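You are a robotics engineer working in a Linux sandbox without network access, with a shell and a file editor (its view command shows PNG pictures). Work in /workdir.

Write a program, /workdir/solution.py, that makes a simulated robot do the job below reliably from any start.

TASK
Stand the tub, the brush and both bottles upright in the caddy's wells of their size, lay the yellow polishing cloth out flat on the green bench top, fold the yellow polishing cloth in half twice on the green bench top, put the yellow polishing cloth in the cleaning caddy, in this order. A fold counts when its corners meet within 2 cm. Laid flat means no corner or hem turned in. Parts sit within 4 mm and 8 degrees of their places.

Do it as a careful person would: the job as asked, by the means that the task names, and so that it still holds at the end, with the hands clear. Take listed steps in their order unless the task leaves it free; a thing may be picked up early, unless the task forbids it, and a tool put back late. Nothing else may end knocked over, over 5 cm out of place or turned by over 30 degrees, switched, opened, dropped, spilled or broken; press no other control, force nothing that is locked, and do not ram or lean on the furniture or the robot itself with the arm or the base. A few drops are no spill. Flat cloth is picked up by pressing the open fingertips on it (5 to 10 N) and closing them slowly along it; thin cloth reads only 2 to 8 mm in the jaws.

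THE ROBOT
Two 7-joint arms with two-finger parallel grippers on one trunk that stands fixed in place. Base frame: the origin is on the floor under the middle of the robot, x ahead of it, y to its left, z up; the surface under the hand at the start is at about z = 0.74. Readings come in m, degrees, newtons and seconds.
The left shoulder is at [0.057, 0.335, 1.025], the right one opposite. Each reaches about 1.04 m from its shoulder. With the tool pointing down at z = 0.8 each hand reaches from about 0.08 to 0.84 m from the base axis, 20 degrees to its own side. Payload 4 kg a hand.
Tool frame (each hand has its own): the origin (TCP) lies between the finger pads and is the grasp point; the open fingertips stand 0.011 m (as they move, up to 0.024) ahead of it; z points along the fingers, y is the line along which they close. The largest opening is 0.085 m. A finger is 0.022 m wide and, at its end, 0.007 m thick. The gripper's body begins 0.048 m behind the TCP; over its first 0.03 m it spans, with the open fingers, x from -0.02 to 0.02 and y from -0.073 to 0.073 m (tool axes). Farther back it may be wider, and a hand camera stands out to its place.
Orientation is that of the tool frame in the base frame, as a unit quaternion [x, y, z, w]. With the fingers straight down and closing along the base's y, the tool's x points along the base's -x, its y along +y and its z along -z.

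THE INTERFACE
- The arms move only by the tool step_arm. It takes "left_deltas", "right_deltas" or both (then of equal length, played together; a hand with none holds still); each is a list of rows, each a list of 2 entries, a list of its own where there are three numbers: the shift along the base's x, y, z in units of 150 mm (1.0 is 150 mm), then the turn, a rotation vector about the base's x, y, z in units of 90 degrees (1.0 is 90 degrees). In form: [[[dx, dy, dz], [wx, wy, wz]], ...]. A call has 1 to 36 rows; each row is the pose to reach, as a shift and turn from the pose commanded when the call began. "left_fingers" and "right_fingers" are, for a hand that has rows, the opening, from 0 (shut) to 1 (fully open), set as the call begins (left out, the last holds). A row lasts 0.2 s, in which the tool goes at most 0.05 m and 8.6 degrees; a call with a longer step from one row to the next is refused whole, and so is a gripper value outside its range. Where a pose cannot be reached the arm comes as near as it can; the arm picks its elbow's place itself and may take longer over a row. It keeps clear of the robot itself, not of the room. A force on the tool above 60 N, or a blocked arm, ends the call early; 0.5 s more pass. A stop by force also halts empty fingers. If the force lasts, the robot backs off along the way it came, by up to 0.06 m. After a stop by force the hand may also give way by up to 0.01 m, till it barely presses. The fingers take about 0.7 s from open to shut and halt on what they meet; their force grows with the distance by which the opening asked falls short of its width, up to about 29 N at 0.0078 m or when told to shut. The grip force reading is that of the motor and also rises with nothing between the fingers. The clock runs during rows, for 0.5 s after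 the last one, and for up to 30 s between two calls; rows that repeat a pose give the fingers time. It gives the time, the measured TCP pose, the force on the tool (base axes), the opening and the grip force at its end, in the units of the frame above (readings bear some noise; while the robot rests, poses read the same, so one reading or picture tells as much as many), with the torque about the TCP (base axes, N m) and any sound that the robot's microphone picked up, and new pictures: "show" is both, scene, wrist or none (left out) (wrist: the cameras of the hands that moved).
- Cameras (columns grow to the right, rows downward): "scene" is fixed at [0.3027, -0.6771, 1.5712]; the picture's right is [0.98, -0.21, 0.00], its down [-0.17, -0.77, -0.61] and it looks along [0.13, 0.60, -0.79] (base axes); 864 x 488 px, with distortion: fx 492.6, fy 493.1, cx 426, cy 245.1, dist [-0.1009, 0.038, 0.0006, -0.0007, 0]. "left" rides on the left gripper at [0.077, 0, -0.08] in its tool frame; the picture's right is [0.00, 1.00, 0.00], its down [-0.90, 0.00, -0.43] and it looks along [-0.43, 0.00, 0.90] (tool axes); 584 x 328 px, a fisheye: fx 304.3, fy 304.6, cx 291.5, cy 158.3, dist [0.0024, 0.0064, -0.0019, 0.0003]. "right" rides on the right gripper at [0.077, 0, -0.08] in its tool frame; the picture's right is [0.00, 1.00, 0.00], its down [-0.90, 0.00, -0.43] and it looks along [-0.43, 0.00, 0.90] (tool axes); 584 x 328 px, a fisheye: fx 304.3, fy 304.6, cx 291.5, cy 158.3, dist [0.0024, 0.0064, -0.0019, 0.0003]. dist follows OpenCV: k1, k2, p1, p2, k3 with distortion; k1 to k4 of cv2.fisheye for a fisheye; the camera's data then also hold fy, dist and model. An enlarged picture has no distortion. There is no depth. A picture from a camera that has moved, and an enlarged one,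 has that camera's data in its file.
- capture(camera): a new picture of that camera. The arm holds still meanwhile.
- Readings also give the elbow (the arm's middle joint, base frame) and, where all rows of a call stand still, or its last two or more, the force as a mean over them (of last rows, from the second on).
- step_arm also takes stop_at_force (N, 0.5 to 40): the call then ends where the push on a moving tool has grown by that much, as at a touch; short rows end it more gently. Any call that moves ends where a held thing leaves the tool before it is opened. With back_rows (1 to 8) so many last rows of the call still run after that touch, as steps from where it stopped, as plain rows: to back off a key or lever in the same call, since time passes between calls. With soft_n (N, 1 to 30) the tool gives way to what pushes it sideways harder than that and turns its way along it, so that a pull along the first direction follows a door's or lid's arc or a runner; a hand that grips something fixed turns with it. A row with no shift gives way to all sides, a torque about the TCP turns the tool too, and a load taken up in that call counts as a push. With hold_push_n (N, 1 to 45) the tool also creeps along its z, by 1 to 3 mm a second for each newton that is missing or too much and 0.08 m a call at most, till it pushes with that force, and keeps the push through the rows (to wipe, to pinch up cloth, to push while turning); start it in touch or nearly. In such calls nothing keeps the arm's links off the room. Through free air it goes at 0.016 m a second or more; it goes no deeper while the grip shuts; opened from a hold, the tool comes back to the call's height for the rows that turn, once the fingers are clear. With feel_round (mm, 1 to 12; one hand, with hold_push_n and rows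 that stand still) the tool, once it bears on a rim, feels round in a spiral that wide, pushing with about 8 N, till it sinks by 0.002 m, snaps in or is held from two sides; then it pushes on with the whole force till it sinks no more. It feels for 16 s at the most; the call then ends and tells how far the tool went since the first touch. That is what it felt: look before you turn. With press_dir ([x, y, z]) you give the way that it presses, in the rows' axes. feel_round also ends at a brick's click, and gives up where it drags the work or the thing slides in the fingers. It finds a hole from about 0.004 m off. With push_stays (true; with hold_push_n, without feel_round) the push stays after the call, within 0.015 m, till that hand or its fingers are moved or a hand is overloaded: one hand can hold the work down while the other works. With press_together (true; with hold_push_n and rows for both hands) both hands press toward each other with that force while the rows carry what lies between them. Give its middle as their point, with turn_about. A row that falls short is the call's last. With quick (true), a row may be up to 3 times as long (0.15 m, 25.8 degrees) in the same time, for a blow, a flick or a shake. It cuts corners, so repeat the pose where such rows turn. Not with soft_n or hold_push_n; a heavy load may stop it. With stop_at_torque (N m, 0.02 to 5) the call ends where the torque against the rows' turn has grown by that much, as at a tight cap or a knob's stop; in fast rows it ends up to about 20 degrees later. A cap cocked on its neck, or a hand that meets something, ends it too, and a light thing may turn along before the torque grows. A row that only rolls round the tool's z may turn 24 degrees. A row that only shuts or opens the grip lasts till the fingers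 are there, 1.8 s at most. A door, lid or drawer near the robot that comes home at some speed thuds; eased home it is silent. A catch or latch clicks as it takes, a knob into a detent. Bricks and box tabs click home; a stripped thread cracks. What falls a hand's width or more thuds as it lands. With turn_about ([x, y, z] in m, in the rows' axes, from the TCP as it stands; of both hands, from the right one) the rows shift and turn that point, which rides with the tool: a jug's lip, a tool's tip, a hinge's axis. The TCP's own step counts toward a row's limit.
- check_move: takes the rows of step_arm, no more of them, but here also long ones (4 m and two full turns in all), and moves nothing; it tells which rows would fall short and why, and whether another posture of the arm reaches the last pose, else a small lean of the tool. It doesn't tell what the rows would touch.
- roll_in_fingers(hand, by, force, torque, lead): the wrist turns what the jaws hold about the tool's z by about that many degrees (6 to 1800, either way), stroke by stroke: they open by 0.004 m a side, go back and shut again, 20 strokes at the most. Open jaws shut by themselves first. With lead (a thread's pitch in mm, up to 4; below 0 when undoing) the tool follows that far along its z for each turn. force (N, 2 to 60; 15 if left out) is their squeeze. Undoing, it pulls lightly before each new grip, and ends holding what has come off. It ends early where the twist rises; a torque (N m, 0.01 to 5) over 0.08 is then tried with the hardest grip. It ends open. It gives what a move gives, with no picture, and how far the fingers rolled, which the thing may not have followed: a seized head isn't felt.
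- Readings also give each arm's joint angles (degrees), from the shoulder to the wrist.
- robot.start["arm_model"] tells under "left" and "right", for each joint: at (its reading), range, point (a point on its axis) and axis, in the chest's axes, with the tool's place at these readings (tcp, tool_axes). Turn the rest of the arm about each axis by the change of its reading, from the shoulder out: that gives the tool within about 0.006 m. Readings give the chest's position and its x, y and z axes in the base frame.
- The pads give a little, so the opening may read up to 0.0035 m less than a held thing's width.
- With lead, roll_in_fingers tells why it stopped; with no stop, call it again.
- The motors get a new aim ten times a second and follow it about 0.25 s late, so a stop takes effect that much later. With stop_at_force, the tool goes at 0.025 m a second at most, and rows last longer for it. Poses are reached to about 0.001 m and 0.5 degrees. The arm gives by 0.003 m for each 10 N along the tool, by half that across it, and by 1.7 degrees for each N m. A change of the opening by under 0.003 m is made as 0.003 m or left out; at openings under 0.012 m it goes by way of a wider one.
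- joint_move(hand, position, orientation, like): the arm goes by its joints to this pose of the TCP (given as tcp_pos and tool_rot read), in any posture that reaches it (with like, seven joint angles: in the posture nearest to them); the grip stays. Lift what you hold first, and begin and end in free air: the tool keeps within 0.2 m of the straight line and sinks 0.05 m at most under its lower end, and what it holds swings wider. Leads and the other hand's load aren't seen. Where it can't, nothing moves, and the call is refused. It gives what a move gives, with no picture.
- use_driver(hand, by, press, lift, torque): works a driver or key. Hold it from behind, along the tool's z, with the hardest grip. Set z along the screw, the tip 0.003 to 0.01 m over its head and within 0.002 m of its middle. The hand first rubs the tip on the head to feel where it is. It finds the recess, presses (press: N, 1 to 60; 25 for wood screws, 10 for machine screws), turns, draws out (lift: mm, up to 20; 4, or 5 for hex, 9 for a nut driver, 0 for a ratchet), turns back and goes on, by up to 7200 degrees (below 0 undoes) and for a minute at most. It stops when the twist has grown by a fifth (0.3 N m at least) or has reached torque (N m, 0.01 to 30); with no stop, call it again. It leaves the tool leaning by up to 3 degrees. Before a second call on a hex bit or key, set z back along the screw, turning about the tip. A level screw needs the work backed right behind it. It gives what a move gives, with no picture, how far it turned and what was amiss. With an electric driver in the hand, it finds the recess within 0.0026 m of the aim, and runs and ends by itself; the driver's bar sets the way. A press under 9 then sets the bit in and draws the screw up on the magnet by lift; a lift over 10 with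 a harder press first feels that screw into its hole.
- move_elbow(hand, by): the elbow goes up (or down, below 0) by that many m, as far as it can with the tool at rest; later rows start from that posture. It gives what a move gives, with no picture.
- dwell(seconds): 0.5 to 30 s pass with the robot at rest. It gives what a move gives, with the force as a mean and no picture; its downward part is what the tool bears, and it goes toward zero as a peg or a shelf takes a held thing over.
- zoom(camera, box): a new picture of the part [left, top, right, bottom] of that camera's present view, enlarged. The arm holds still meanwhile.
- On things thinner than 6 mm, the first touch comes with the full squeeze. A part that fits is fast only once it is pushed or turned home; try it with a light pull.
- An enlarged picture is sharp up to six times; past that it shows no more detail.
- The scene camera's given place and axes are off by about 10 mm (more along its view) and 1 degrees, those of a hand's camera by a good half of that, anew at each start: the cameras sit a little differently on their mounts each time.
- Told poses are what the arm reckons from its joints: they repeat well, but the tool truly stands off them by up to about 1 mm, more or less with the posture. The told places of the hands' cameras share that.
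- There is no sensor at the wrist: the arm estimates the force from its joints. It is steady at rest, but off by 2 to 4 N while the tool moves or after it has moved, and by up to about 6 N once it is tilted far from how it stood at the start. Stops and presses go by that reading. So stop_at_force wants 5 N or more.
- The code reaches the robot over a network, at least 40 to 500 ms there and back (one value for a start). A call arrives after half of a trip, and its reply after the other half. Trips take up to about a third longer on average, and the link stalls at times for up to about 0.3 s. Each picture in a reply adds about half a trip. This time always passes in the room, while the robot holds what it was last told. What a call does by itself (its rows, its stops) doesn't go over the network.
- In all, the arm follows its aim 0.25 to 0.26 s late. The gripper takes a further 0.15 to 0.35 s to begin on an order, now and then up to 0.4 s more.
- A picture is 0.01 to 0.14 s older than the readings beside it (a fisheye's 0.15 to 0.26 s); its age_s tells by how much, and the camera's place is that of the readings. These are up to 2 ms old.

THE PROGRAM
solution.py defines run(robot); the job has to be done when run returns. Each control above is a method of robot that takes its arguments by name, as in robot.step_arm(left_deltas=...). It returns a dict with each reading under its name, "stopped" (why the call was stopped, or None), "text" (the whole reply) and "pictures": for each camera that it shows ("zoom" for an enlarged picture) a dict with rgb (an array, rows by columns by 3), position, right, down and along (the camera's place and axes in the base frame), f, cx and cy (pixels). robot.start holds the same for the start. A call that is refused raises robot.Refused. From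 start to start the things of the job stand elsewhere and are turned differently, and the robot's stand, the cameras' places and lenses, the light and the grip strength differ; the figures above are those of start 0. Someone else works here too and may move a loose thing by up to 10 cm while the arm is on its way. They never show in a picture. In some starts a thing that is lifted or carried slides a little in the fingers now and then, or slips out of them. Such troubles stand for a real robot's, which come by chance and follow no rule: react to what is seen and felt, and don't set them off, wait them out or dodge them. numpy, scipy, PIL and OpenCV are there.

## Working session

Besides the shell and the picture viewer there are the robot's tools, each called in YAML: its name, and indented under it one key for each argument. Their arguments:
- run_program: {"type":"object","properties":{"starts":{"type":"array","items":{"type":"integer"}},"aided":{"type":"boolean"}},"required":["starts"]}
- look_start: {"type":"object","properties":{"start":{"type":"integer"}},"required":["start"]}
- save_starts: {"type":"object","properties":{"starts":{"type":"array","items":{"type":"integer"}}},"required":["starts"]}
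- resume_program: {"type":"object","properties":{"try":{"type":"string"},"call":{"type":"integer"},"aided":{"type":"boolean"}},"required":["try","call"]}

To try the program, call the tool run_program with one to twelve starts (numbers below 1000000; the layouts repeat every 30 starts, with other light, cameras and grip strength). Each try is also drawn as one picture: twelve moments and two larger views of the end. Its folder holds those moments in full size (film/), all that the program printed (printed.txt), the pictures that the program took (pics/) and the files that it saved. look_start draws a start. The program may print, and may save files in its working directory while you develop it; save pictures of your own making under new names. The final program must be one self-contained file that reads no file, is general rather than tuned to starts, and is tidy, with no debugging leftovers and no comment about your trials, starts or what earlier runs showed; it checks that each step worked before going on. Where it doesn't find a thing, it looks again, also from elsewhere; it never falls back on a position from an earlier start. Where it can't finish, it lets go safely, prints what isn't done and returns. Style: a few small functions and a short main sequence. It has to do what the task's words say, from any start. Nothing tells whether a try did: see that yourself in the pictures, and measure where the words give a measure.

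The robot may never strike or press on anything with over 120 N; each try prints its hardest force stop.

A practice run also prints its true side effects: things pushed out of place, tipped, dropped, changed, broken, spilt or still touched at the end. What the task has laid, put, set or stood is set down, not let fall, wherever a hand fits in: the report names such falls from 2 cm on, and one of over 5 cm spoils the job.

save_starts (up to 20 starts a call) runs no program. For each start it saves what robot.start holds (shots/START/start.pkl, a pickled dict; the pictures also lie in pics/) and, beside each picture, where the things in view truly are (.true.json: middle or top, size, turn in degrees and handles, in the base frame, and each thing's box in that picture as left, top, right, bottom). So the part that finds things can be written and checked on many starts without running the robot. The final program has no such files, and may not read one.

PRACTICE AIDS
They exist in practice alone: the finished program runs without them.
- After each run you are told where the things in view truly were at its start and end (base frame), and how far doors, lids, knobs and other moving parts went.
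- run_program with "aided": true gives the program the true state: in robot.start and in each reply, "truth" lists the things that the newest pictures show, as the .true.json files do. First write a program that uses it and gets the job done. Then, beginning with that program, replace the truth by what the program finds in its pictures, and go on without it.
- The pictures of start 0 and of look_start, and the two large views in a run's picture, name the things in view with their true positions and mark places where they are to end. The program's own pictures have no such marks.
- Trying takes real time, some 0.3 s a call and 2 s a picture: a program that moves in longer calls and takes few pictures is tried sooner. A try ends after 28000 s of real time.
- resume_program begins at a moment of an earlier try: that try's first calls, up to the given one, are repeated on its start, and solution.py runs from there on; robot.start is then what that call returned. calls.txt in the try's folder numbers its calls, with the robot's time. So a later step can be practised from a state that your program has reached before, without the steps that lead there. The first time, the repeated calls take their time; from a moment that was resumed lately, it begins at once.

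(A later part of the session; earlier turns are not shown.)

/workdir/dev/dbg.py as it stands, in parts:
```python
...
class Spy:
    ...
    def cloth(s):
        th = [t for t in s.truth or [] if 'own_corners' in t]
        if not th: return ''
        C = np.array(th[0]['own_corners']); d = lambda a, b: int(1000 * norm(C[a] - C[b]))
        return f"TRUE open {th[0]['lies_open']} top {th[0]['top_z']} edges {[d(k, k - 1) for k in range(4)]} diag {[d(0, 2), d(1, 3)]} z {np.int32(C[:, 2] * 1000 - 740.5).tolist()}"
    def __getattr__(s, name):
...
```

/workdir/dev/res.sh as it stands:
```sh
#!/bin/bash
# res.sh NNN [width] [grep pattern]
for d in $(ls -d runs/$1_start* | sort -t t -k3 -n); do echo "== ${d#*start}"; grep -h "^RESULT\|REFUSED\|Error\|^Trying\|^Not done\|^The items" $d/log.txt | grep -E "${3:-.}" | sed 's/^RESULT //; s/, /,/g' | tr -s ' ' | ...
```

run_program:
  starts: [3,4,5,6,7,8,9,11,13,15,23,24]
  aided: true

```text
start 3: the program ran to its end; ended at 284 s after 115 calls; force stops 0; side effects: none; picture: runs/029_start3/film.png
truly, at the start (base frame, m): cleaning caddy middle [0.553, 0.17, 0.754], turned -91.0 degrees; green swab tub middle [0.357, 0.254, 0.78], turned -90.0 degrees; blue screen spray middle [0.357, 0.124, 0.792], turned -90.0 degrees; red keyboard brush middle [0.357, 0.186, 0.78], turned -90.0 degrees; orange dropper bottle middle [0.358, 0.066, 0.779], turned -90.0 degrees; yellow polishing cloth middle [0.495, -0.237, 0.759], its own corners [[0.562, -0.26, 0.741], [0.572, -0.166, 0.741], [0.405, -0.254, 0.741], [0.491, -0.363, 0.741]], 25% lying open; green bench top top [0.63, -0.255, 0.74], turned -90.0 degrees; cleaning caddy top [0.554, 0.204, 0.744], turned -91.0 degrees; bottle tray middle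 [0.357, 0.166, 0.744], turned -90.0 degrees
truly, at the end (base frame, m): cleaning caddy middle [0.554, 0.171, 0.754], turned -91.0 degrees; green swab tub middle [0.357, 0.254, 0.78], turned -90.0 degrees; blue screen spray middle [0.357, 0.123, 0.792], turned -88.0 degrees; red keyboard brush middle [0.357, 0.186, 0.78], turned -90.0 degrees; orange dropper bottle middle [0.358, 0.066, 0.779], turned -90.0 degrees; yellow polishing cloth middle [0.539, 0.207, 0.749], its own corners [[0.611, 0.136, 0.749], [0.623, 0.145, 0.746], [0.626, 0.14, 0.748], [0.623, 0.157, 0.758]], 26% lying open; green bench top top [0.63, -0.255, 0.74], turned -90.0 degrees; cleaning caddy top [0.555, 0.205, 0.744], turned -91.0 degrees; bottle tray middle [0.357, 0.166, 0.744], turned -90.0 degrees

start 4: the program ran to its end; ended at 305 s after 108 calls; force stops 0; side effects: none; picture: runs/029_start4/film.png
truly, at the start (base frame, m): cleaning caddy middle [0.44, 0.063, 0.754], turned -92.0 degrees; green swab tub middle [0.258, 0.167, 0.78], turned -92.0 degrees; blue screen spray middle [0.252, 0.037, 0.792], turned -92.0 degrees; red keyboard brush middle [0.255, 0.099, 0.78], turned -92.0 degrees; orange dropper bottle middle [0.25, -0.021, 0.779], turned -92.0 degrees; yellow polishing cloth middle [0.395, -0.337, 0.759], its own corners [[0.462, -0.36, 0.741], [0.472, -0.266, 0.741], [0.305, -0.354, 0.741], [0.391, -0.463, 0.741]], 25% lying open; green bench top top [0.53, -0.355, 0.74], turned -90.0 degrees; cleaning caddy top [0.441, 0.097, 0.744], turned -92.0 degrees; bottle tray middle [0.254, 0.079, 0.744], turned -92.0 degrees
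truly, at the end (base frame, m): cleaning caddy middle [0.44, 0.063, 0.754], turned -92.0 degrees; green swab tub middle [0.258, 0.167, 0.78], turned -92.0 degrees; blue screen spray middle [0.252, 0.037, 0.792], turned -92.0 degrees; red keyboard brush middle [0.255, 0.099, 0.78], turned -92.0 degrees; orange dropper bottle middle [0.25, -0.021, 0.779], turned -92.0 degrees; yellow polishing cloth middle [0.411, 0.107, 0.751], its own corners [[0.468, 0.022, 0.749], [0.465, 0.02, 0.749], [0.486, 0.025, 0.748], [0.47, 0.029, 0.75]], 25% lying open; green bench top top [0.53, -0.355, 0.74], turned -90.0 degrees; cleaning caddy top [0.441, 0.097, 0.744], turned -92.0 degrees; bottle tray middle [0.254, 0.079, 0.744], turned -92.0 degrees

start 5: the program ran to its end; ended at 243 s after 88 calls; force stops 0; side effects: none; picture: runs/029_start5/film.png
truly, at the start (base frame, m): cleaning caddy middle [0.555, 0.17, 0.754], turned -90.0 degrees; green swab tub middle [0.361, 0.256, 0.78], turned -90.0 degrees; blue screen spray middle [0.361, 0.126, 0.792], turned -90.0 degrees; red keyboard brush middle [0.361, 0.188, 0.78], turned -90.0 degrees; orange dropper bottle middle [0.36, 0.068, 0.779], turned -90.0 degrees; yellow polishing cloth middle [0.495, -0.237, 0.759], its own corners [[0.562, -0.26, 0.741], [0.572, -0.166, 0.741], [0.405, -0.254, 0.741], [0.491, -0.363, 0.741]], 25% lying open; green bench top top [0.63, -0.255, 0.74], turned -90.0 degrees; cleaning caddy top [0.555, 0.204, 0.744], turned -90.0 degrees; bottle tray middle [0.361, 0.168, 0.744], turned -90.0 degrees
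truly, at the end (base frame, m): cleaning caddy middle [0.555, 0.17, 0.754], turned -90.0 degrees; green swab tub middle [0.361, 0.256, 0.78], turned -90.0 degrees; blue screen spray middle [0.361, 0.126, 0.792], turned -88.0 degrees; red keyboard brush middle [0.361, 0.188, 0.78], turned -90.0 degrees; orange dropper bottle middle [0.36, 0.068, 0.779], turned -90.0 degrees; yellow polishing cloth middle [0.517, 0.208, 0.752], its own corners [[0.577, 0.111, 0.745], [0.599, 0.161, 0.745], [0.596, 0.163, 0.747], [0.594, 0.129, 0.757]], 27% lying open; green bench top top [0.63, -0.255, 0.74], turned -90.0 degrees; cleaning caddy top [0.555, 0.204, 0.744], turned -90.0 degrees; bottle tray middle [0.361, 0.168, 0.744], turned -90.0 degrees

start 6: the program ran to its end; ended at 214 s after 77 calls; force stops 1, the hardest at 60 N; side effects: caddy spray on the floor; picture: runs/029_start6/film.png
truly, at the start (base frame, m): cleaning caddy middle [0.549, 0.18, 0.754], turned -90.0 degrees; green swab tub middle [0.351, 0.28, 0.78], turned -88.0 degrees; blue screen spray middle [0.355, 0.15, 0.792], turned -88.0 degrees; red keyboard brush middle [0.353, 0.212, 0.78], turned -88.0 degrees; orange dropper bottle middle [0.357, 0.092, 0.779], turned -88.0 degrees; yellow polishing cloth middle [0.495, -0.237, 0.759], its own corners [[0.562, -0.26, 0.741], [0.572, -0.166, 0.741], [0.405, -0.254, 0.741], [0.491, -0.363, 0.741]], 25% lying open; green bench top top [0.63, -0.255, 0.74], turned -90.0 degrees; cleaning caddy top [0.549, 0.214, 0.744], turned -90.0 degrees; bottle tray middle [0.354, 0.192, 0.744], turned -88.0 degrees
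truly, at the end (base frame, m): cleaning caddy middle [0.538, 0.182, 0.754], turned -90.0 degrees; green swab tub middle [0.351, 0.28, 0.78], turned -88.0 degrees; blue screen spray middle [0.502, 0.085, 0.015], turned -101.0 degrees; red keyboard brush middle [0.353, 0.212, 0.78], turned -88.0 degrees; orange dropper bottle middle [0.356, 0.092, 0.779], turned -88.0 degrees; yellow polishing cloth middle [0.502, 0.226, 0.752], its own corners [[0.567, 0.151, 0.753], [0.58, 0.154, 0.747], [0.596, 0.174, 0.745], [0.58, 0.172, 0.753]], 25% lying open; green bench top top [0.63, -0.255, 0.74], turned -90.0 degrees; cleaning caddy top [0.538, 0.216, 0.744], turned -90.0 degrees; bottle tray middle [0.353, 0.192, 0.744], turned -88.0 degrees

start 7: the program ran to its end; ended at 270 s after 94 calls; force stops 0; side effects: none; picture: runs/029_start7/film.png
truly, at the start (base frame, m): cleaning caddy middle [0.44, 0.168, 0.754], turned -88.0 degrees; green swab tub middle [0.268, 0.258, 0.78], turned -90.0 degrees; blue screen spray middle [0.268, 0.128, 0.792], turned -90.0 degrees; red keyboard brush middle [0.268, 0.19, 0.78], turned -90.0 degrees; orange dropper bottle middle [0.268, 0.07, 0.779], turned -90.0 degrees; yellow polishing cloth middle [0.395, -0.237, 0.759], its own corners [[0.462, -0.26, 0.741], [0.472, -0.166, 0.741], [0.305, -0.254, 0.741], [0.391, -0.363, 0.741]], 25% lying open; green bench top top [0.53, -0.255, 0.74], turned -90.0 degrees; cleaning caddy top [0.439, 0.202, 0.744], turned -88.0 degrees; bottle tray middle [0.268, 0.17, 0.744], turned -90.0 degrees
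truly, at the end (base frame, m): cleaning caddy middle [0.44, 0.168, 0.754], turned -88.0 degrees; green swab tub middle [0.268, 0.258, 0.78], turned -90.0 degrees; blue screen spray middle [0.268, 0.128, 0.792], turned -90.0 degrees; red keyboard brush middle [0.268, 0.19, 0.78], turned -90.0 degrees; orange dropper bottle middle [0.268, 0.07, 0.779], turned -90.0 degrees; yellow polishing cloth middle [0.418, 0.211, 0.75], its own corners [[0.479, 0.124, 0.745], [0.497, 0.148, 0.751], [0.514, 0.166, 0.746], [0.49, 0.142, 0.763]], 28% lying open; green bench top top [0.53, -0.255, 0.74], turned -90.0 degrees; cleaning caddy top [0.439, 0.202, 0.744], turned -88.0 degrees; bottle tray middle [0.268, 0.17, 0.744], turned -90.0 degrees

start 8: the program ran to its end; ended at 343 s after 130 calls; force stops 0; side effects: none; picture: runs/029_start8/film.png
truly, at the start (base frame, m): cleaning caddy middle [0.6, 0.162, 0.754], turned -90.0 degrees; green swab tub middle [0.403, 0.246, 0.78], turned -90.0 degrees; blue screen spray middle [0.404, 0.116, 0.792], turned -90.0 degrees; red keyboard brush middle [0.404, 0.178, 0.78], turned -90.0 degrees; orange dropper bottle middle [0.405, 0.058, 0.779], turned -90.0 degrees; yellow polishing cloth middle [0.545, -0.237, 0.759], its own corners [[0.612, -0.26, 0.741], [0.622, -0.166, 0.741], [0.455, -0.254, 0.741], [0.541, -0.363, 0.741]], 25% lying open; green bench top top [0.68, -0.255, 0.74], turned -90.0 degrees; cleaning caddy top [0.6, 0.196, 0.744], turned -90.0 degrees; bottle tray middle [0.404, 0.158, 0.744], turned -90.0 degrees
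truly, at the end (base frame, m): cleaning caddy middle [0.6, 0.162, 0.754], turned -90.0 degrees; green swab tub middle [0.403, 0.246, 0.78], turned -90.0 degrees; blue screen spray middle [0.404, 0.116, 0.792], turned -90.0 degrees; red keyboard brush middle [0.404, 0.178, 0.78], turned -90.0 degrees; orange dropper bottle middle [0.405, 0.058, 0.779], turned -90.0 degrees; yellow polishing cloth middle [0.584, 0.215, 0.752], its own corners [[0.669, 0.159, 0.749], [0.656, 0.142, 0.748], [0.685, 0.154, 0.749], [0.677, 0.187, 0.747]], 26% lying open; green bench top top [0.68, -0.255, 0.74], turned -90.0 degrees; cleaning caddy top [0.6, 0.196, 0.744], turned -90.0 degrees; bottle tray middle [0.404, 0.158, 0.744], turned -90.0 degrees

start 9: the program ran to its end; ended at 271 s after 104 calls; force stops 1, the hardest at 60 N; side effects: none; picture: runs/029_start9/film.png
truly, at the start (base frame, m): cleaning caddy middle [0.502, 0.157, 0.754], turned -88.0 degrees; green swab tub middle [0.311, 0.287, 0.78], turned -88.0 degrees; blue screen spray middle [0.315, 0.157, 0.792], turned -88.0 degrees; red keyboard brush middle [0.313, 0.219, 0.78], turned -88.0 degrees; orange dropper bottle middle [0.317, 0.099, 0.779], turned -88.0 degrees; yellow polishing cloth middle [0.445, -0.237, 0.759], its own corners [[0.512, -0.26, 0.741], [0.522, -0.166, 0.741], [0.355, -0.254, 0.741], [0.441, -0.363, 0.741]], 25% lying open; green bench top top [0.58, -0.255, 0.74], turned -90.0 degrees; cleaning caddy top [0.501, 0.191, 0.744], turned -88.0 degrees; bottle tray middle [0.314, 0.199, 0.744], turned -88.0 degrees
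truly, at the end (base frame, m): cleaning caddy middle [0.497, 0.158, 0.754], turned -88.0 degrees; green swab tub middle [0.311, 0.287, 0.78], turned -88.0 degrees; blue screen spray middle [0.315, 0.162, 0.792], turned -90.0 degrees; red keyboard brush middle [0.313, 0.219, 0.78], turned -88.0 degrees; orange dropper bottle middle [0.317, 0.099, 0.779], turned -88.0 degrees; yellow polishing cloth middle [0.47, 0.201, 0.749], its own corners [[0.543, 0.117, 0.745], [0.525, 0.15, 0.746], [0.542, 0.133, 0.745], [0.558, 0.138, 0.757]], 28% lying open; cleaning caddy top [0.496, 0.192, 0.744], turned -88.0 degrees; bottle tray middle [0.314, 0.199, 0.744], turned -88.0 degrees

start 11: the program ran to its end; ended at 33 s after 9 calls; force stops 0; side effects: polishing cloth is still touched; picture: runs/029_start11/film.png
truly, at the start (base frame, m): cleaning caddy middle [0.555, 0.22, 0.754], turned -90.0 degrees; green swab tub middle [0.363, 0.331, 0.78], turned -90.0 degrees; blue screen spray middle [0.362, 0.201, 0.792], turned -90.0 degrees; red keyboard brush middle [0.363, 0.263, 0.78], turned -90.0 degrees; orange dropper bottle middle [0.362, 0.143, 0.779], turned -90.0 degrees; yellow polishing cloth middle [0.495, -0.187, 0.759], its own corners [[0.562, -0.21, 0.741], [0.572, -0.116, 0.741], [0.405, -0.204, 0.741], [0.491, -0.313, 0.741]], 25% lying open; green bench top top [0.63, -0.205, 0.74], turned -90.0 degrees; cleaning caddy top [0.555, 0.254, 0.744], turned -90.0 degrees; bottle tray middle [0.362, 0.243, 0.744], turned -90.0 degrees
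truly, at the end (base frame, m): cleaning caddy middle [0.555, 0.22, 0.754], turned -90.0 degrees; green swab tub middle [0.363, 0.331, 0.78], turned -90.0 degrees; blue screen spray middle [0.362, 0.201, 0.792], turned -90.0 degrees; red keyboard brush middle [0.363, 0.263, 0.78], turned -90.0 degrees; orange dropper bottle middle [0.362, 0.143, 0.779], turned -90.0 degrees; yellow polishing cloth middle [0.496, -0.189, 0.758], its own corners [[0.562, -0.21, 0.741], [0.572, -0.116, 0.741], [0.399, -0.195, 0.741], [0.482, -0.308, 0.751]], 24% lying open; green bench top top [0.63, -0.205, 0.74], turned -90.0 degrees; cleaning caddy top [0.555, 0.254, 0.744], turned -90.0 degrees; bottle tray middle [0.362, 0.243, 0.744], turned -90.0 degrees

start 13: the program ran to its end; ended at 293 s after 115 calls; force stops 0; side effects: none; picture: runs/029_start13/film.png
truly, at the start (base frame, m): cleaning caddy middle [0.495, 0.158, 0.754], turned -91.0 degrees; green swab tub middle [0.308, 0.288, 0.78], turned -90.0 degrees; blue screen spray middle [0.309, 0.158, 0.792], turned -90.0 degrees; red keyboard brush middle [0.308, 0.22, 0.78], turned -90.0 degrees; orange dropper bottle middle [0.309, 0.1, 0.779], turned -90.0 degrees; yellow polishing cloth middle [0.445, -0.237, 0.759], its own corners [[0.512, -0.26, 0.741], [0.522, -0.166, 0.741], [0.355, -0.254, 0.741], [0.441, -0.363, 0.741]], 25% lying open; green bench top top [0.58, -0.255, 0.74], turned -90.0 degrees; cleaning caddy top [0.496, 0.192, 0.744], turned -91.0 degrees; bottle tray middle [0.308, 0.2, 0.744], turned -90.0 degrees
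truly, at the end (base frame, m): cleaning caddy middle [0.496, 0.16, 0.754], turned -91.0 degrees; green swab tub middle [0.308, 0.288, 0.78], turned -90.0 degrees; blue screen spray middle [0.309, 0.158, 0.792], turned -90.0 degrees; red keyboard brush middle [0.308, 0.22, 0.78], turned -90.0 degrees; orange dropper bottle middle [0.309, 0.1, 0.779], turned -90.0 degrees; yellow polishing cloth middle [0.481, 0.191, 0.75], its own corners [[0.569, 0.138, 0.745], [0.578, 0.152, 0.747], [0.581, 0.151, 0.749], [0.575, 0.16, 0.76]], 26% lying open; green bench top top [0.58, -0.255, 0.74], turned -90.0 degrees; cleaning caddy top [0.496, 0.194, 0.744], turned -91.0 degrees; bottle tray middle [0.308, 0.2, 0.744], turned -90.0 degrees

start 15: the program ran to its end; ended at 192 s after 66 calls; force stops 0; side effects: none; picture: runs/029_start15/film.png
truly, at the start (base frame, m): cleaning caddy middle [0.499, 0.114, 0.754], turned -90.0 degrees; green swab tub middle [0.324, 0.199, 0.78], turned -91.0 degrees; blue screen spray middle [0.32, 0.069, 0.792], turned -91.0 degrees; red keyboard brush middle [0.322, 0.131, 0.78], turned -91.0 degrees; orange dropper bottle middle [0.319, 0.011, 0.779], turned -91.0 degrees; yellow polishing cloth middle [0.445, -0.287, 0.759], its own corners [[0.512, -0.31, 0.741], [0.522, -0.216, 0.741], [0.355, -0.304, 0.741], [0.441, -0.413, 0.741]], 25% lying open; green bench top top [0.58, -0.305, 0.74], turned -90.0 degrees; cleaning caddy top [0.5, 0.148, 0.744], turned -90.0 degrees; bottle tray middle [0.321, 0.111, 0.744], turned -91.0 degrees
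truly, at the end (base frame, m): cleaning caddy middle [0.499, 0.114, 0.754], turned -90.0 degrees; green swab tub middle [0.324, 0.199, 0.78], turned -91.0 degrees; blue screen spray middle [0.32, 0.069, 0.792], turned -91.0 degrees; red keyboard brush middle [0.322, 0.131, 0.78], turned -91.0 degrees; orange dropper bottle middle [0.319, 0.011, 0.779], turned -91.0 degrees; yellow polishing cloth middle [0.525, -0.271, 0.744], its own corners [[0.517, -0.38, 0.747], [0.519, -0.37, 0.743], [0.54, -0.376, 0.741], [0.529, -0.375, 0.745]], 27% lying open; green bench top top [0.58, -0.305, 0.74], turned -90.0 degrees; cleaning caddy top [0.5, 0.148, 0.744], turned -90.0 degrees; bottle tray middle [0.321, 0.111, 0.744], turned -91.0 degrees

start 23: the program ran to its end; ended at 136 s after 50 calls; force stops 0; side effects: none; picture: runs/029_start23/film.png
truly, at the start (base frame, m): cleaning caddy middle [0.505, 0.27, 0.754], turned -90.0 degrees; green swab tub middle [0.331, 0.367, 0.78], turned -91.0 degrees; blue screen spray middle [0.329, 0.237, 0.792], turned -91.0 degrees; red keyboard brush middle [0.33, 0.299, 0.78], turned -91.0 degrees; orange dropper bottle middle [0.327, 0.179, 0.779], turned -91.0 degrees; yellow polishing cloth middle [0.445, -0.137, 0.759], its own corners [[0.512, -0.16, 0.741], [0.522, -0.066, 0.741], [0.355, -0.154, 0.741], [0.441, -0.263, 0.741]], 25% lying open; green bench top top [0.58, -0.155, 0.74], turned -90.0 degrees; cleaning caddy top [0.505, 0.304, 0.744], turned -90.0 degrees; bottle tray middle [0.33, 0.279, 0.744], turned -91.0 degrees
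truly, at the end (base frame, m): cleaning caddy middle [0.505, 0.27, 0.754], turned -90.0 degrees; green swab tub middle [0.331, 0.367, 0.78], turned -91.0 degrees; blue screen spray middle [0.329, 0.237, 0.792], turned -91.0 degrees; red keyboard brush middle [0.33, 0.299, 0.78], turned -91.0 degrees; orange dropper bottle middle [0.327, 0.179, 0.779], turned -91.0 degrees; yellow polishing cloth middle [0.473, -0.066, 0.742], its own corners [[0.318, -0.215, 0.741], [0.323, 0.039, 0.76], [0.625, 0.005, 0.748], [0.628, -0.211, 0.741]], 85% lying open; green bench top top [0.58, -0.155, 0.74], turned -90.0 degrees; cleaning caddy top [0.505, 0.304, 0.744], turned -90.0 degrees; bottle tray middle [0.33, 0.279, 0.744], turned -91.0 degrees

start 24: the program ran to its end; ended at 33 s after 12 calls; force stops 0; side effects: polishing cloth is still touched; picture: runs/029_start24/film.png
truly, at the start (base frame, m): cleaning caddy middle [0.54, 0.059, 0.754], turned -89.0 degrees; green swab tub middle [0.352, 0.177, 0.78], turned -89.0 degrees; blue screen spray middle [0.354, 0.047, 0.792], turned -89.0 degrees; red keyboard brush middle [0.353, 0.109, 0.78], turned -89.0 degrees; orange dropper bottle middle [0.355, -0.011, 0.779], turned -89.0 degrees; yellow polishing cloth middle [0.495, -0.337, 0.759], its own corners [[0.562, -0.36, 0.741], [0.572, -0.266, 0.741], [0.405, -0.354, 0.741], [0.491, -0.463, 0.741]], 25% lying open; green bench top top [0.63, -0.355, 0.74], turned -90.0 degrees; cleaning caddy top [0.54, 0.093, 0.744], turned -89.0 degrees; bottle tray middle [0.353, 0.089, 0.744], turned -89.0 degrees
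truly, at the end (base frame, m): cleaning caddy middle [0.54, 0.059, 0.754], turned -89.0 degrees; green swab tub middle [0.352, 0.177, 0.78], turned -89.0 degrees; blue screen spray middle [0.354, 0.047, 0.792], turned -89.0 degrees; red keyboard brush middle [0.353, 0.109, 0.78], turned -89.0 degrees; orange dropper bottle middle [0.355, -0.011, 0.779], turned -89.0 degrees; yellow polishing cloth middle [0.497, -0.341, 0.758], its own corners [[0.562, -0.36, 0.741], [0.572, -0.266, 0.741], [0.407, -0.373, 0.741], [0.48, -0.462, 0.75]], 25% lying open; green bench top top [0.63, -0.355, 0.74], turned -90.0 degrees; cleaning caddy top [0.54, 0.093, 0.744], turned -89.0 degrees; bottle tray middle [0.353, 0.089, 0.744], turned -89.0 degrees
```

```bash
cd /workdir; dev/res.sh 029 140 "^RESULT [a-z]|span|pinched|  z|  c0|Trying|Error|REFUSED" | grep -v heap | sed 's/TRUE open//; s/edges/e/'; grep -h "Trouble:" runs/029*/log.txt
```

```text
== 3
variant B
 pinched [0.0024,0.0024]
 span 0.250 [0.0024,0.0024]
pass1 3 [258 318 317 302] [ 3 7 13 9]  0.91 top 0.772 e [300,314,313,252] diag [433,397] z [0,0,4,23]
 pinched [0.0024,0.0024]
spread 4 [313 311 313 313] [2 3 3 4]  0.99 top 0.749 e [312,315,314,311] diag [448,437] z [0,0,4,0]
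 pinched [0.0024,0.0029]
fold1 8 [156 314 155 317] [1 1 4 4]  0.52 top 0.754 e [8,316,3,316] diag [320,313] z [3,2,0,4]
 pinched [0.004,0.0048]
fold2 11 [150 159 157 155] [3 2 2 2]  0.27 top 0.763 e [15,10,9,14] diag [3,20] z [4,2,2,9]
 c0(2,-4,4) c1(-7,-5,2) c2(2,-2,2) c3(3,11,9) max 20
 pinched [0.006,0.0065]
stowed 14 c0(-14,-9,8) c1(6,0,5) c2(7,-5,7) c3(0,14,22) max 30
 z [np.float64(12.4),np.float64(33.0)] [-1.3,-1.1,1.9] [-0.4,0.5,15.7]
stroked 0.009 15 c0(-14,-9,8) c1(6,0,5) c2(7,-5,7) c3(1,14,21) max 30
 z [np.float64(9.9),np.float64(25.2)] [-1.2,2.4,0.8] [-1.1,1.0,14.3]
stroked 0.006 16 c0(-8,-8,8) c1(3,0,4) c2(5,-5,6) c3(-1,13,17) max 23
 z [np.float64(7.9),np.float64(6.8)] [-0.7,-1.3,2.4] [-1.2,-1.1,15.4]
stroked force 17 c0(-10,-9,8) c1(2,0,5) c2(5,-5,7) c3(2,12,17) max 25
== 4
variant A
 pinched [0.0021,0.0028]
 span 0.212 [0.0024,0.0028]
pass1 5 [245 289 324 313] [11 6 17 17]  0.87 top 0.771 e [251,315,306,269] diag [426,375] z [0,0,6,0]
 pinched [0.0024,0.0024]
spread 6 [313 310 310 311] [2 3 2 8]  0.98 top 0.751 e [308,311,309,310] diag [442,432] z [0,0,7,0]
smooth 7 [314 313 312 313] [2 3 2 5]  1.0 top 0.746 e [314,316,313,312] diag [447,439] z [0,0,2,0]
 pinched [0.0028,0.0028]
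fold1 11 [157 312 154 320] [1 0 6 4]  0.52 top 0.756 e [10,318,5,312] diag [320,309] z [0,0,1,0]
 pinched [0.0046,0.0038]
fold2 14 [160 154 154 165] [ 5 9 1 12]  0.27 top 0.77 e [14,10,22,14] diag [23,9] z [0,1,0,4]
 c0(-1,-11,0) c1(-8,-3,1) c2(11,10,0) c3(-1,4,4) max 23
 pinched [0.0109,0.0073]
stowed 17 c0(-4,-2,8) c1(-7,-4,8) c2(14,1,7) c3(-2,5,9) max 21
Trying again a pose was out of reach
== 5
variant C
 pinched [0.0024,0.0024]
 span 0.250 [0.0024,0.0024]
pass1 3 [309 312 313 310] [4 4 4 9]  0.98 top 0.756 e [311,313,308,289] diag [442,421] z [0,0,7,0]
smooth 4 [311 306 309 308] [3 2 1 7]  0.97 top 0.752 e [310,312,312,305] diag [431,445] z [0,0,3,0]
 pinched [0.0029,0.0029]
fold1 8 [157 306 154 316] [2 3 4 4]  0.51 top 0.755 e [8,315,7,312] diag [311,316] z [10,0,0,11]
 pinched [0.0035,0.0044]
fold2 11 [171 163 178 161] [17 20 2 18]  0.29 top 0.774 e [32,51,7,29] diag [53,30] z [0,0,2,11]
 c0(-13,-31,0) c1(-1,19,0) c2(6,19,2) c3(7,-8,11) max 53
 pinched [0.0064,0.0068]
stowed 14 c0(-14,-30,4) c1(8,20,4) c2(5,22,6) c3(3,-12,16) max 55
Trying again stopped in row 13 (right hand): the arm was blocked (hand on something outside); the commanded pose is now the measured one
== 6
variant D
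 pinched [0.0019,0.0026]
 span 0.266 [0.0019,0.0026]
pass1 3 [311 310 309 305] [6 3 3 6]  0.97 top 0.756 e [296,311,304,308] diag [438,424] z [0,0,11,0]
 pinched [0.0032,0.0026]
fold1 7 [156 313 152 316] [1 2 7 4]  0.51 top 0.756 e [7,313,6,315] diag [319,310] z [3,0,0,1]
 pinched [0.0038,0.0045]
fold2 10 [154 154 170 160] [11 0 13 3]  0.27 top 0.77 e [13,13,27,17] diag [29,12] z [11,2,0,7]
 c0(-3,-10,11) c1(-10,-3,2) c2(13,12,0) c3(1,2,7) max 29
 pinched [0.0099,0.0064]
stowed 13 c0(-15,-12,12) c1(0,-9,6) c2(16,11,4) c3(-1,9,13) max 39
Trying again stopped in row 13 (right hand): the force on the tool passed its limit at 60 N (the readings are from after the stop); the comm
== 7
variant B
 pinched [0.0024,0.0024]
 span 0.243 [0.0024,0.0024]
pass1 4 [267 314 317 306] [ 6 6 13 8]  0.91 top 0.769 e [301,314,309,262] diag [432,405] z [0,0,5,11]
 pinched [0.0024,0.0024]
spread 5 [312 310 313 313] [4 3 2 5]  1.0 top 0.751 e [312,314,312,309] diag [445,436] z [0,0,5,0]
 pinched [0.0024,0.0029]
fold1 9 [156 312 154 316] [2 2 5 4]  0.51 top 0.756 e [10,317,5,314] diag [320,312] z [3,0,0,4]
 pinched [0.0041,0.0036]
fold2 12 [158 157 161 156] [2 2 5 5]  0.27 top 0.772 e [12,15,31,14] diag [22,21] z [6,3,1,10]
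 c0(1,-8,6) c1(-13,-8,3) c2(9,13,1) c3(3,4,10) max 31
 pinched [0.0065,0.0072]
stowed 15 c0(-16,-21,4) c1(2,3,10) c2(19,21,5) c3(-5,-3,22) max 54
Trying again a pose was out of reach
== 8
variant A
 pinched [0.002,0.0024]
 span 0.215 [0.0016,0.0027]
pass1 4 [276 306 244 306] [ 5 4 8 34]  0.81 top 0.769 e [232,218,315,272] diag [362,366] z [0,0,0,0]
 pinched [0.0027,0.0024]
spread 5 [309 311 311 306] [7 9 7 4]  0.99 top 0.753 e [309,299,298,309] diag [432,426] z [12,2,0,0]
smooth 6 [308 311 313 308] [6 4 4 3]  1.0 top 0.751 e [312,307,310,311] diag [440,436] z [10,0,0,0]
 pinched [0.0027,0.0027]
fold1 10 [152 312 156 310] [2 2 3 4]  0.52 top 0.751 e [314,4,311,5] diag [315,310] z [0,2,1,0]
 pinched [0.006,0.0036]
fold2 13 [143 157 163 171] [ 3 5 21 1]  0.27 top 0.77 e [15,8,32,48] diag [37,17] z [0,4,4,0]
 c0(10,1,0) c1(2,2,4) c2(-21,-20,4) c3(10,17,0) max 48
 pinched [0.0064,0.0104]
stowed 16 c0(0,-2,8) c1(-19,-11,7) c2(13,-10,8) c3(6,23,5) max 42
 z [np.float64(10.1),np.float64(5.6)] [-2.1,2.1,-0.2] [2.0,0.2,14.5]
stroked 0.006 17 c0(-3,-1,8) c1(-15,-16,6) c2(12,-9,8) c3(5,25,6) max 45
 z [np.float64(7.3),np.float64(6.9)] [-4.7,2.1,4.9] [1.7,-1.0,14.3]
stroked force 18 c0(-3,-1,8) c1(-16,-18,7) c2(13,-6,8) c3(6,27,6) max 50
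 z [np.float64(13.1),np.float64(6.5)] [0.1,1.8,0.7] [0.0,-2.3,15.7]
stroked 0.009 19 c0(-3,-1,8) c1(-16,-18,7) c2(13,-6,8) c3(5,27,6) max 49
== 9
variant C
 pinched [0.0022,0.0022]
 span 0.245 [0.0022,0.0022]
pass1 3 [306 308 313 310] [ 1 13 5 9]  0.97 top 0.755 e [309,300,291,293] diag [442,401] z [2,0,12,0]
smooth 4 [311 302 305 311] [ 2 9 2 11]  0.97 top 0.754 e [311,294,294,303] diag [431,419] z [2,0,4,0]
 pinched [0.003,0.003]
fold1 8 [157 306 153 314] [ 1 4 11 5]  0.51 top 0.755 e [8,296,15,312] diag [308,299] z [13,2,0,11]
 pinched [0.0059,0.0048]
fold2 11 [160 155 156 172] [ 2 2 16 12]  0.28 top 0.763 e [30,31,24,18] diag [28,26] z [9,2,4,21]
 c0(-8,-18,9) c1(-10,12,2) c2(12,1,4) c3(7,5,21) max 31
 pinched [0.0063,0.0063]
stowed 14 c0(-13,-21,13) c1(-3,17,6) c2(13,-1,5) c3(2,4,25) max 39
 z [np.float64(13.1),np.float64(25.6)] [-1.6,-1.3,-2.2] [-2.9,-1.6,14.4]
stroked 0.009 15 c0(-10,-20,13) c1(-8,17,5) c2(8,0,5) c3(8,4,23) max 37
 z [np.float64(9.9),np.float64(7.8)] [-1.6,-2.0,-2.8] [1.0,-0.5,14.6]
stroked 0.006 16 c0(1,-18,4) c1(-17,16,5) c2(0,-1,4) c3(15,4,16) max 38
Trying again stopped in row 13 (right hand): the force on the tool passed its limit at 60 N (the readings are from after the stop); the comm
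== 11
variant D
 pinched [0.0,0.0024]
== 13
variant B
 pinched [0.0024,0.0024]
 span 0.245 [0.0024,0.0024]
pass1 3 [250 322 315 295] [ 8 8 15 26]  0.89 top 0.776 e [253,313,308,291] diag [424,399] z [0,0,5,0]
 pinched [0.0024,0.0024]
spread 4 [311 311 313 313] [4 3 3 5]  1.0 top 0.751 e [311,315,311,311] diag [444,438] z [0,0,5,1]
 pinched [0.0024,0.0024]
fold1 8 [313 155 315 156] [1 4 4 1]  0.51 top 0.752 e [6,316,2,316] diag [319,314] z [3,1,0,3]
 pinched [0.0046,0.0056]
fold2 11 [153 158 160 155] [10 2 4 1]  0.27 top 0.767 e [13,13,17,9] diag [7,21] z [5,3,2,10]
 c0(2,-5,5) c1(-12,-4,3) c2(5,2,2) c3(5,7,10) max 21
 pinched [0.0049,0.0119]
stowed 14 c0(-10,-9,6) c1(3,0,6) c2(5,-1,8) c3(0,9,20) max 24
 z [np.float64(10.3),np.float64(25.0)] [-1.3,-1.2,0.6] [-0.8,0.5,15.2]
stroked 0.006 15 c0(-7,-11,5) c1(2,1,6) c2(5,1,8) c3(-1,9,19) max 25
 z [np.float64(5.3),np.float64(6.5)] [-0.1,-0.1,2.3] [-1.6,-0.5,15.3]
stroked force 16 c0(-6,-10,5) c1(3,1,6) c2(5,0,8) c3(-1,9,18) max 23
 z [np.float64(12.9),np.float64(5.9)] [0.6,-1.8,0.6] [-3.4,-1.4,14.9]
stroked 0.009 17 c0(-7,-12,4) c1(2,2,6) c2(5,1,8) c3(-1,10,19) max 27
== 15
variant A
 pinched [0.0019,0.003]
 span 0.231 [0.0022,0.0022]
pass1 4 [307 309 312 312] [ 5 3 3 12]  0.97 top 0.756 e [301,314,301,305] diag [436,427] z [1,0,15,0]
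smooth 5 [313 306 310 315] [2 2 3 5]  0.99 top 0.753 e [313,313,304,314] diag [446,433] z [1,0,12,0]
 pinched [0.0022,0.0022]
fold1 9 [310 154 321 157] [1 7 5 1]  0.52 top 0.755 e [9,315,8,317] diag [323,309] z [5,0,0,1]
 pinched [0.0048,0.0041]
== 23
variant C
 pinched [0.0024,0.0028]
 span 0.235 [0.0024,0.0028]
pass1 3 [255 299 284 309] [26 2 6 3]  0.84 top 0.772 e [306,254,250,290] diag [388,388] z [0,13,31,0]
 pinched [0.0032,0.0024]
spread 4 [260 309 280 311] [3 3 4 5]  0.85 top 0.76 e [311,255,305,216] diag [378,396] z [0,19,7,0]
 pinched [0.0035,0.0024]
spread 5 [260 309 281 310] [3 3 4 5]  0.85 top 0.76 e [310,254,304,216] diag [377,394] z [0,19,7,0]
== 24
variant D
 pinched [0.0,0.0024]
<run_path>.Trouble: a pinch took no cloth
<run_path>.Trouble: a pose was out of reach
<run_path>.Trouble: a pinch took no cloth
```

```bash
cd /workdir && f(){ ls runs/029_start$1/$(printf %03d $2)_*.pkl; }; python3 dev/top.py pics/v.png 5 320 $(f 3 3) $(f 3 8) $(f 3 11) $(f 3 14) $(f 3 17) $(f 7 4) $(f 7 9) $(f 7 12) $(f 7 15) $(f 23 3) $(f 13 3) $(f 13 8) $(f 13 11) $(f 13 14) $(f 13 17) $(f 5 11) $(f 6 10) $(f 4 14) $(f 8 13) $(f 23 5); grep -h -A1 "TEXT.*out of reach" runs/029*/log.txt | grep TEXT | cut -c1-200
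```

```text
   TEXT ["right hand out of reach, approached as far as the arm can: row 1 (row 1: the arm would meet the robot's body; short by 0.03 m and 0.0 degrees)"]
   TEXT ["right hand out of reach, approached as far as the arm can: row 12 (row 12: the arm would meet the robot's body; short by 0.022 m and 0.0 degrees)"]
   TEXT ["right hand out of reach, approached as far as the arm can: row 12 (row 12: the arm would meet the robot's body; short by 0.033 m and 0.0 degrees)"]
```

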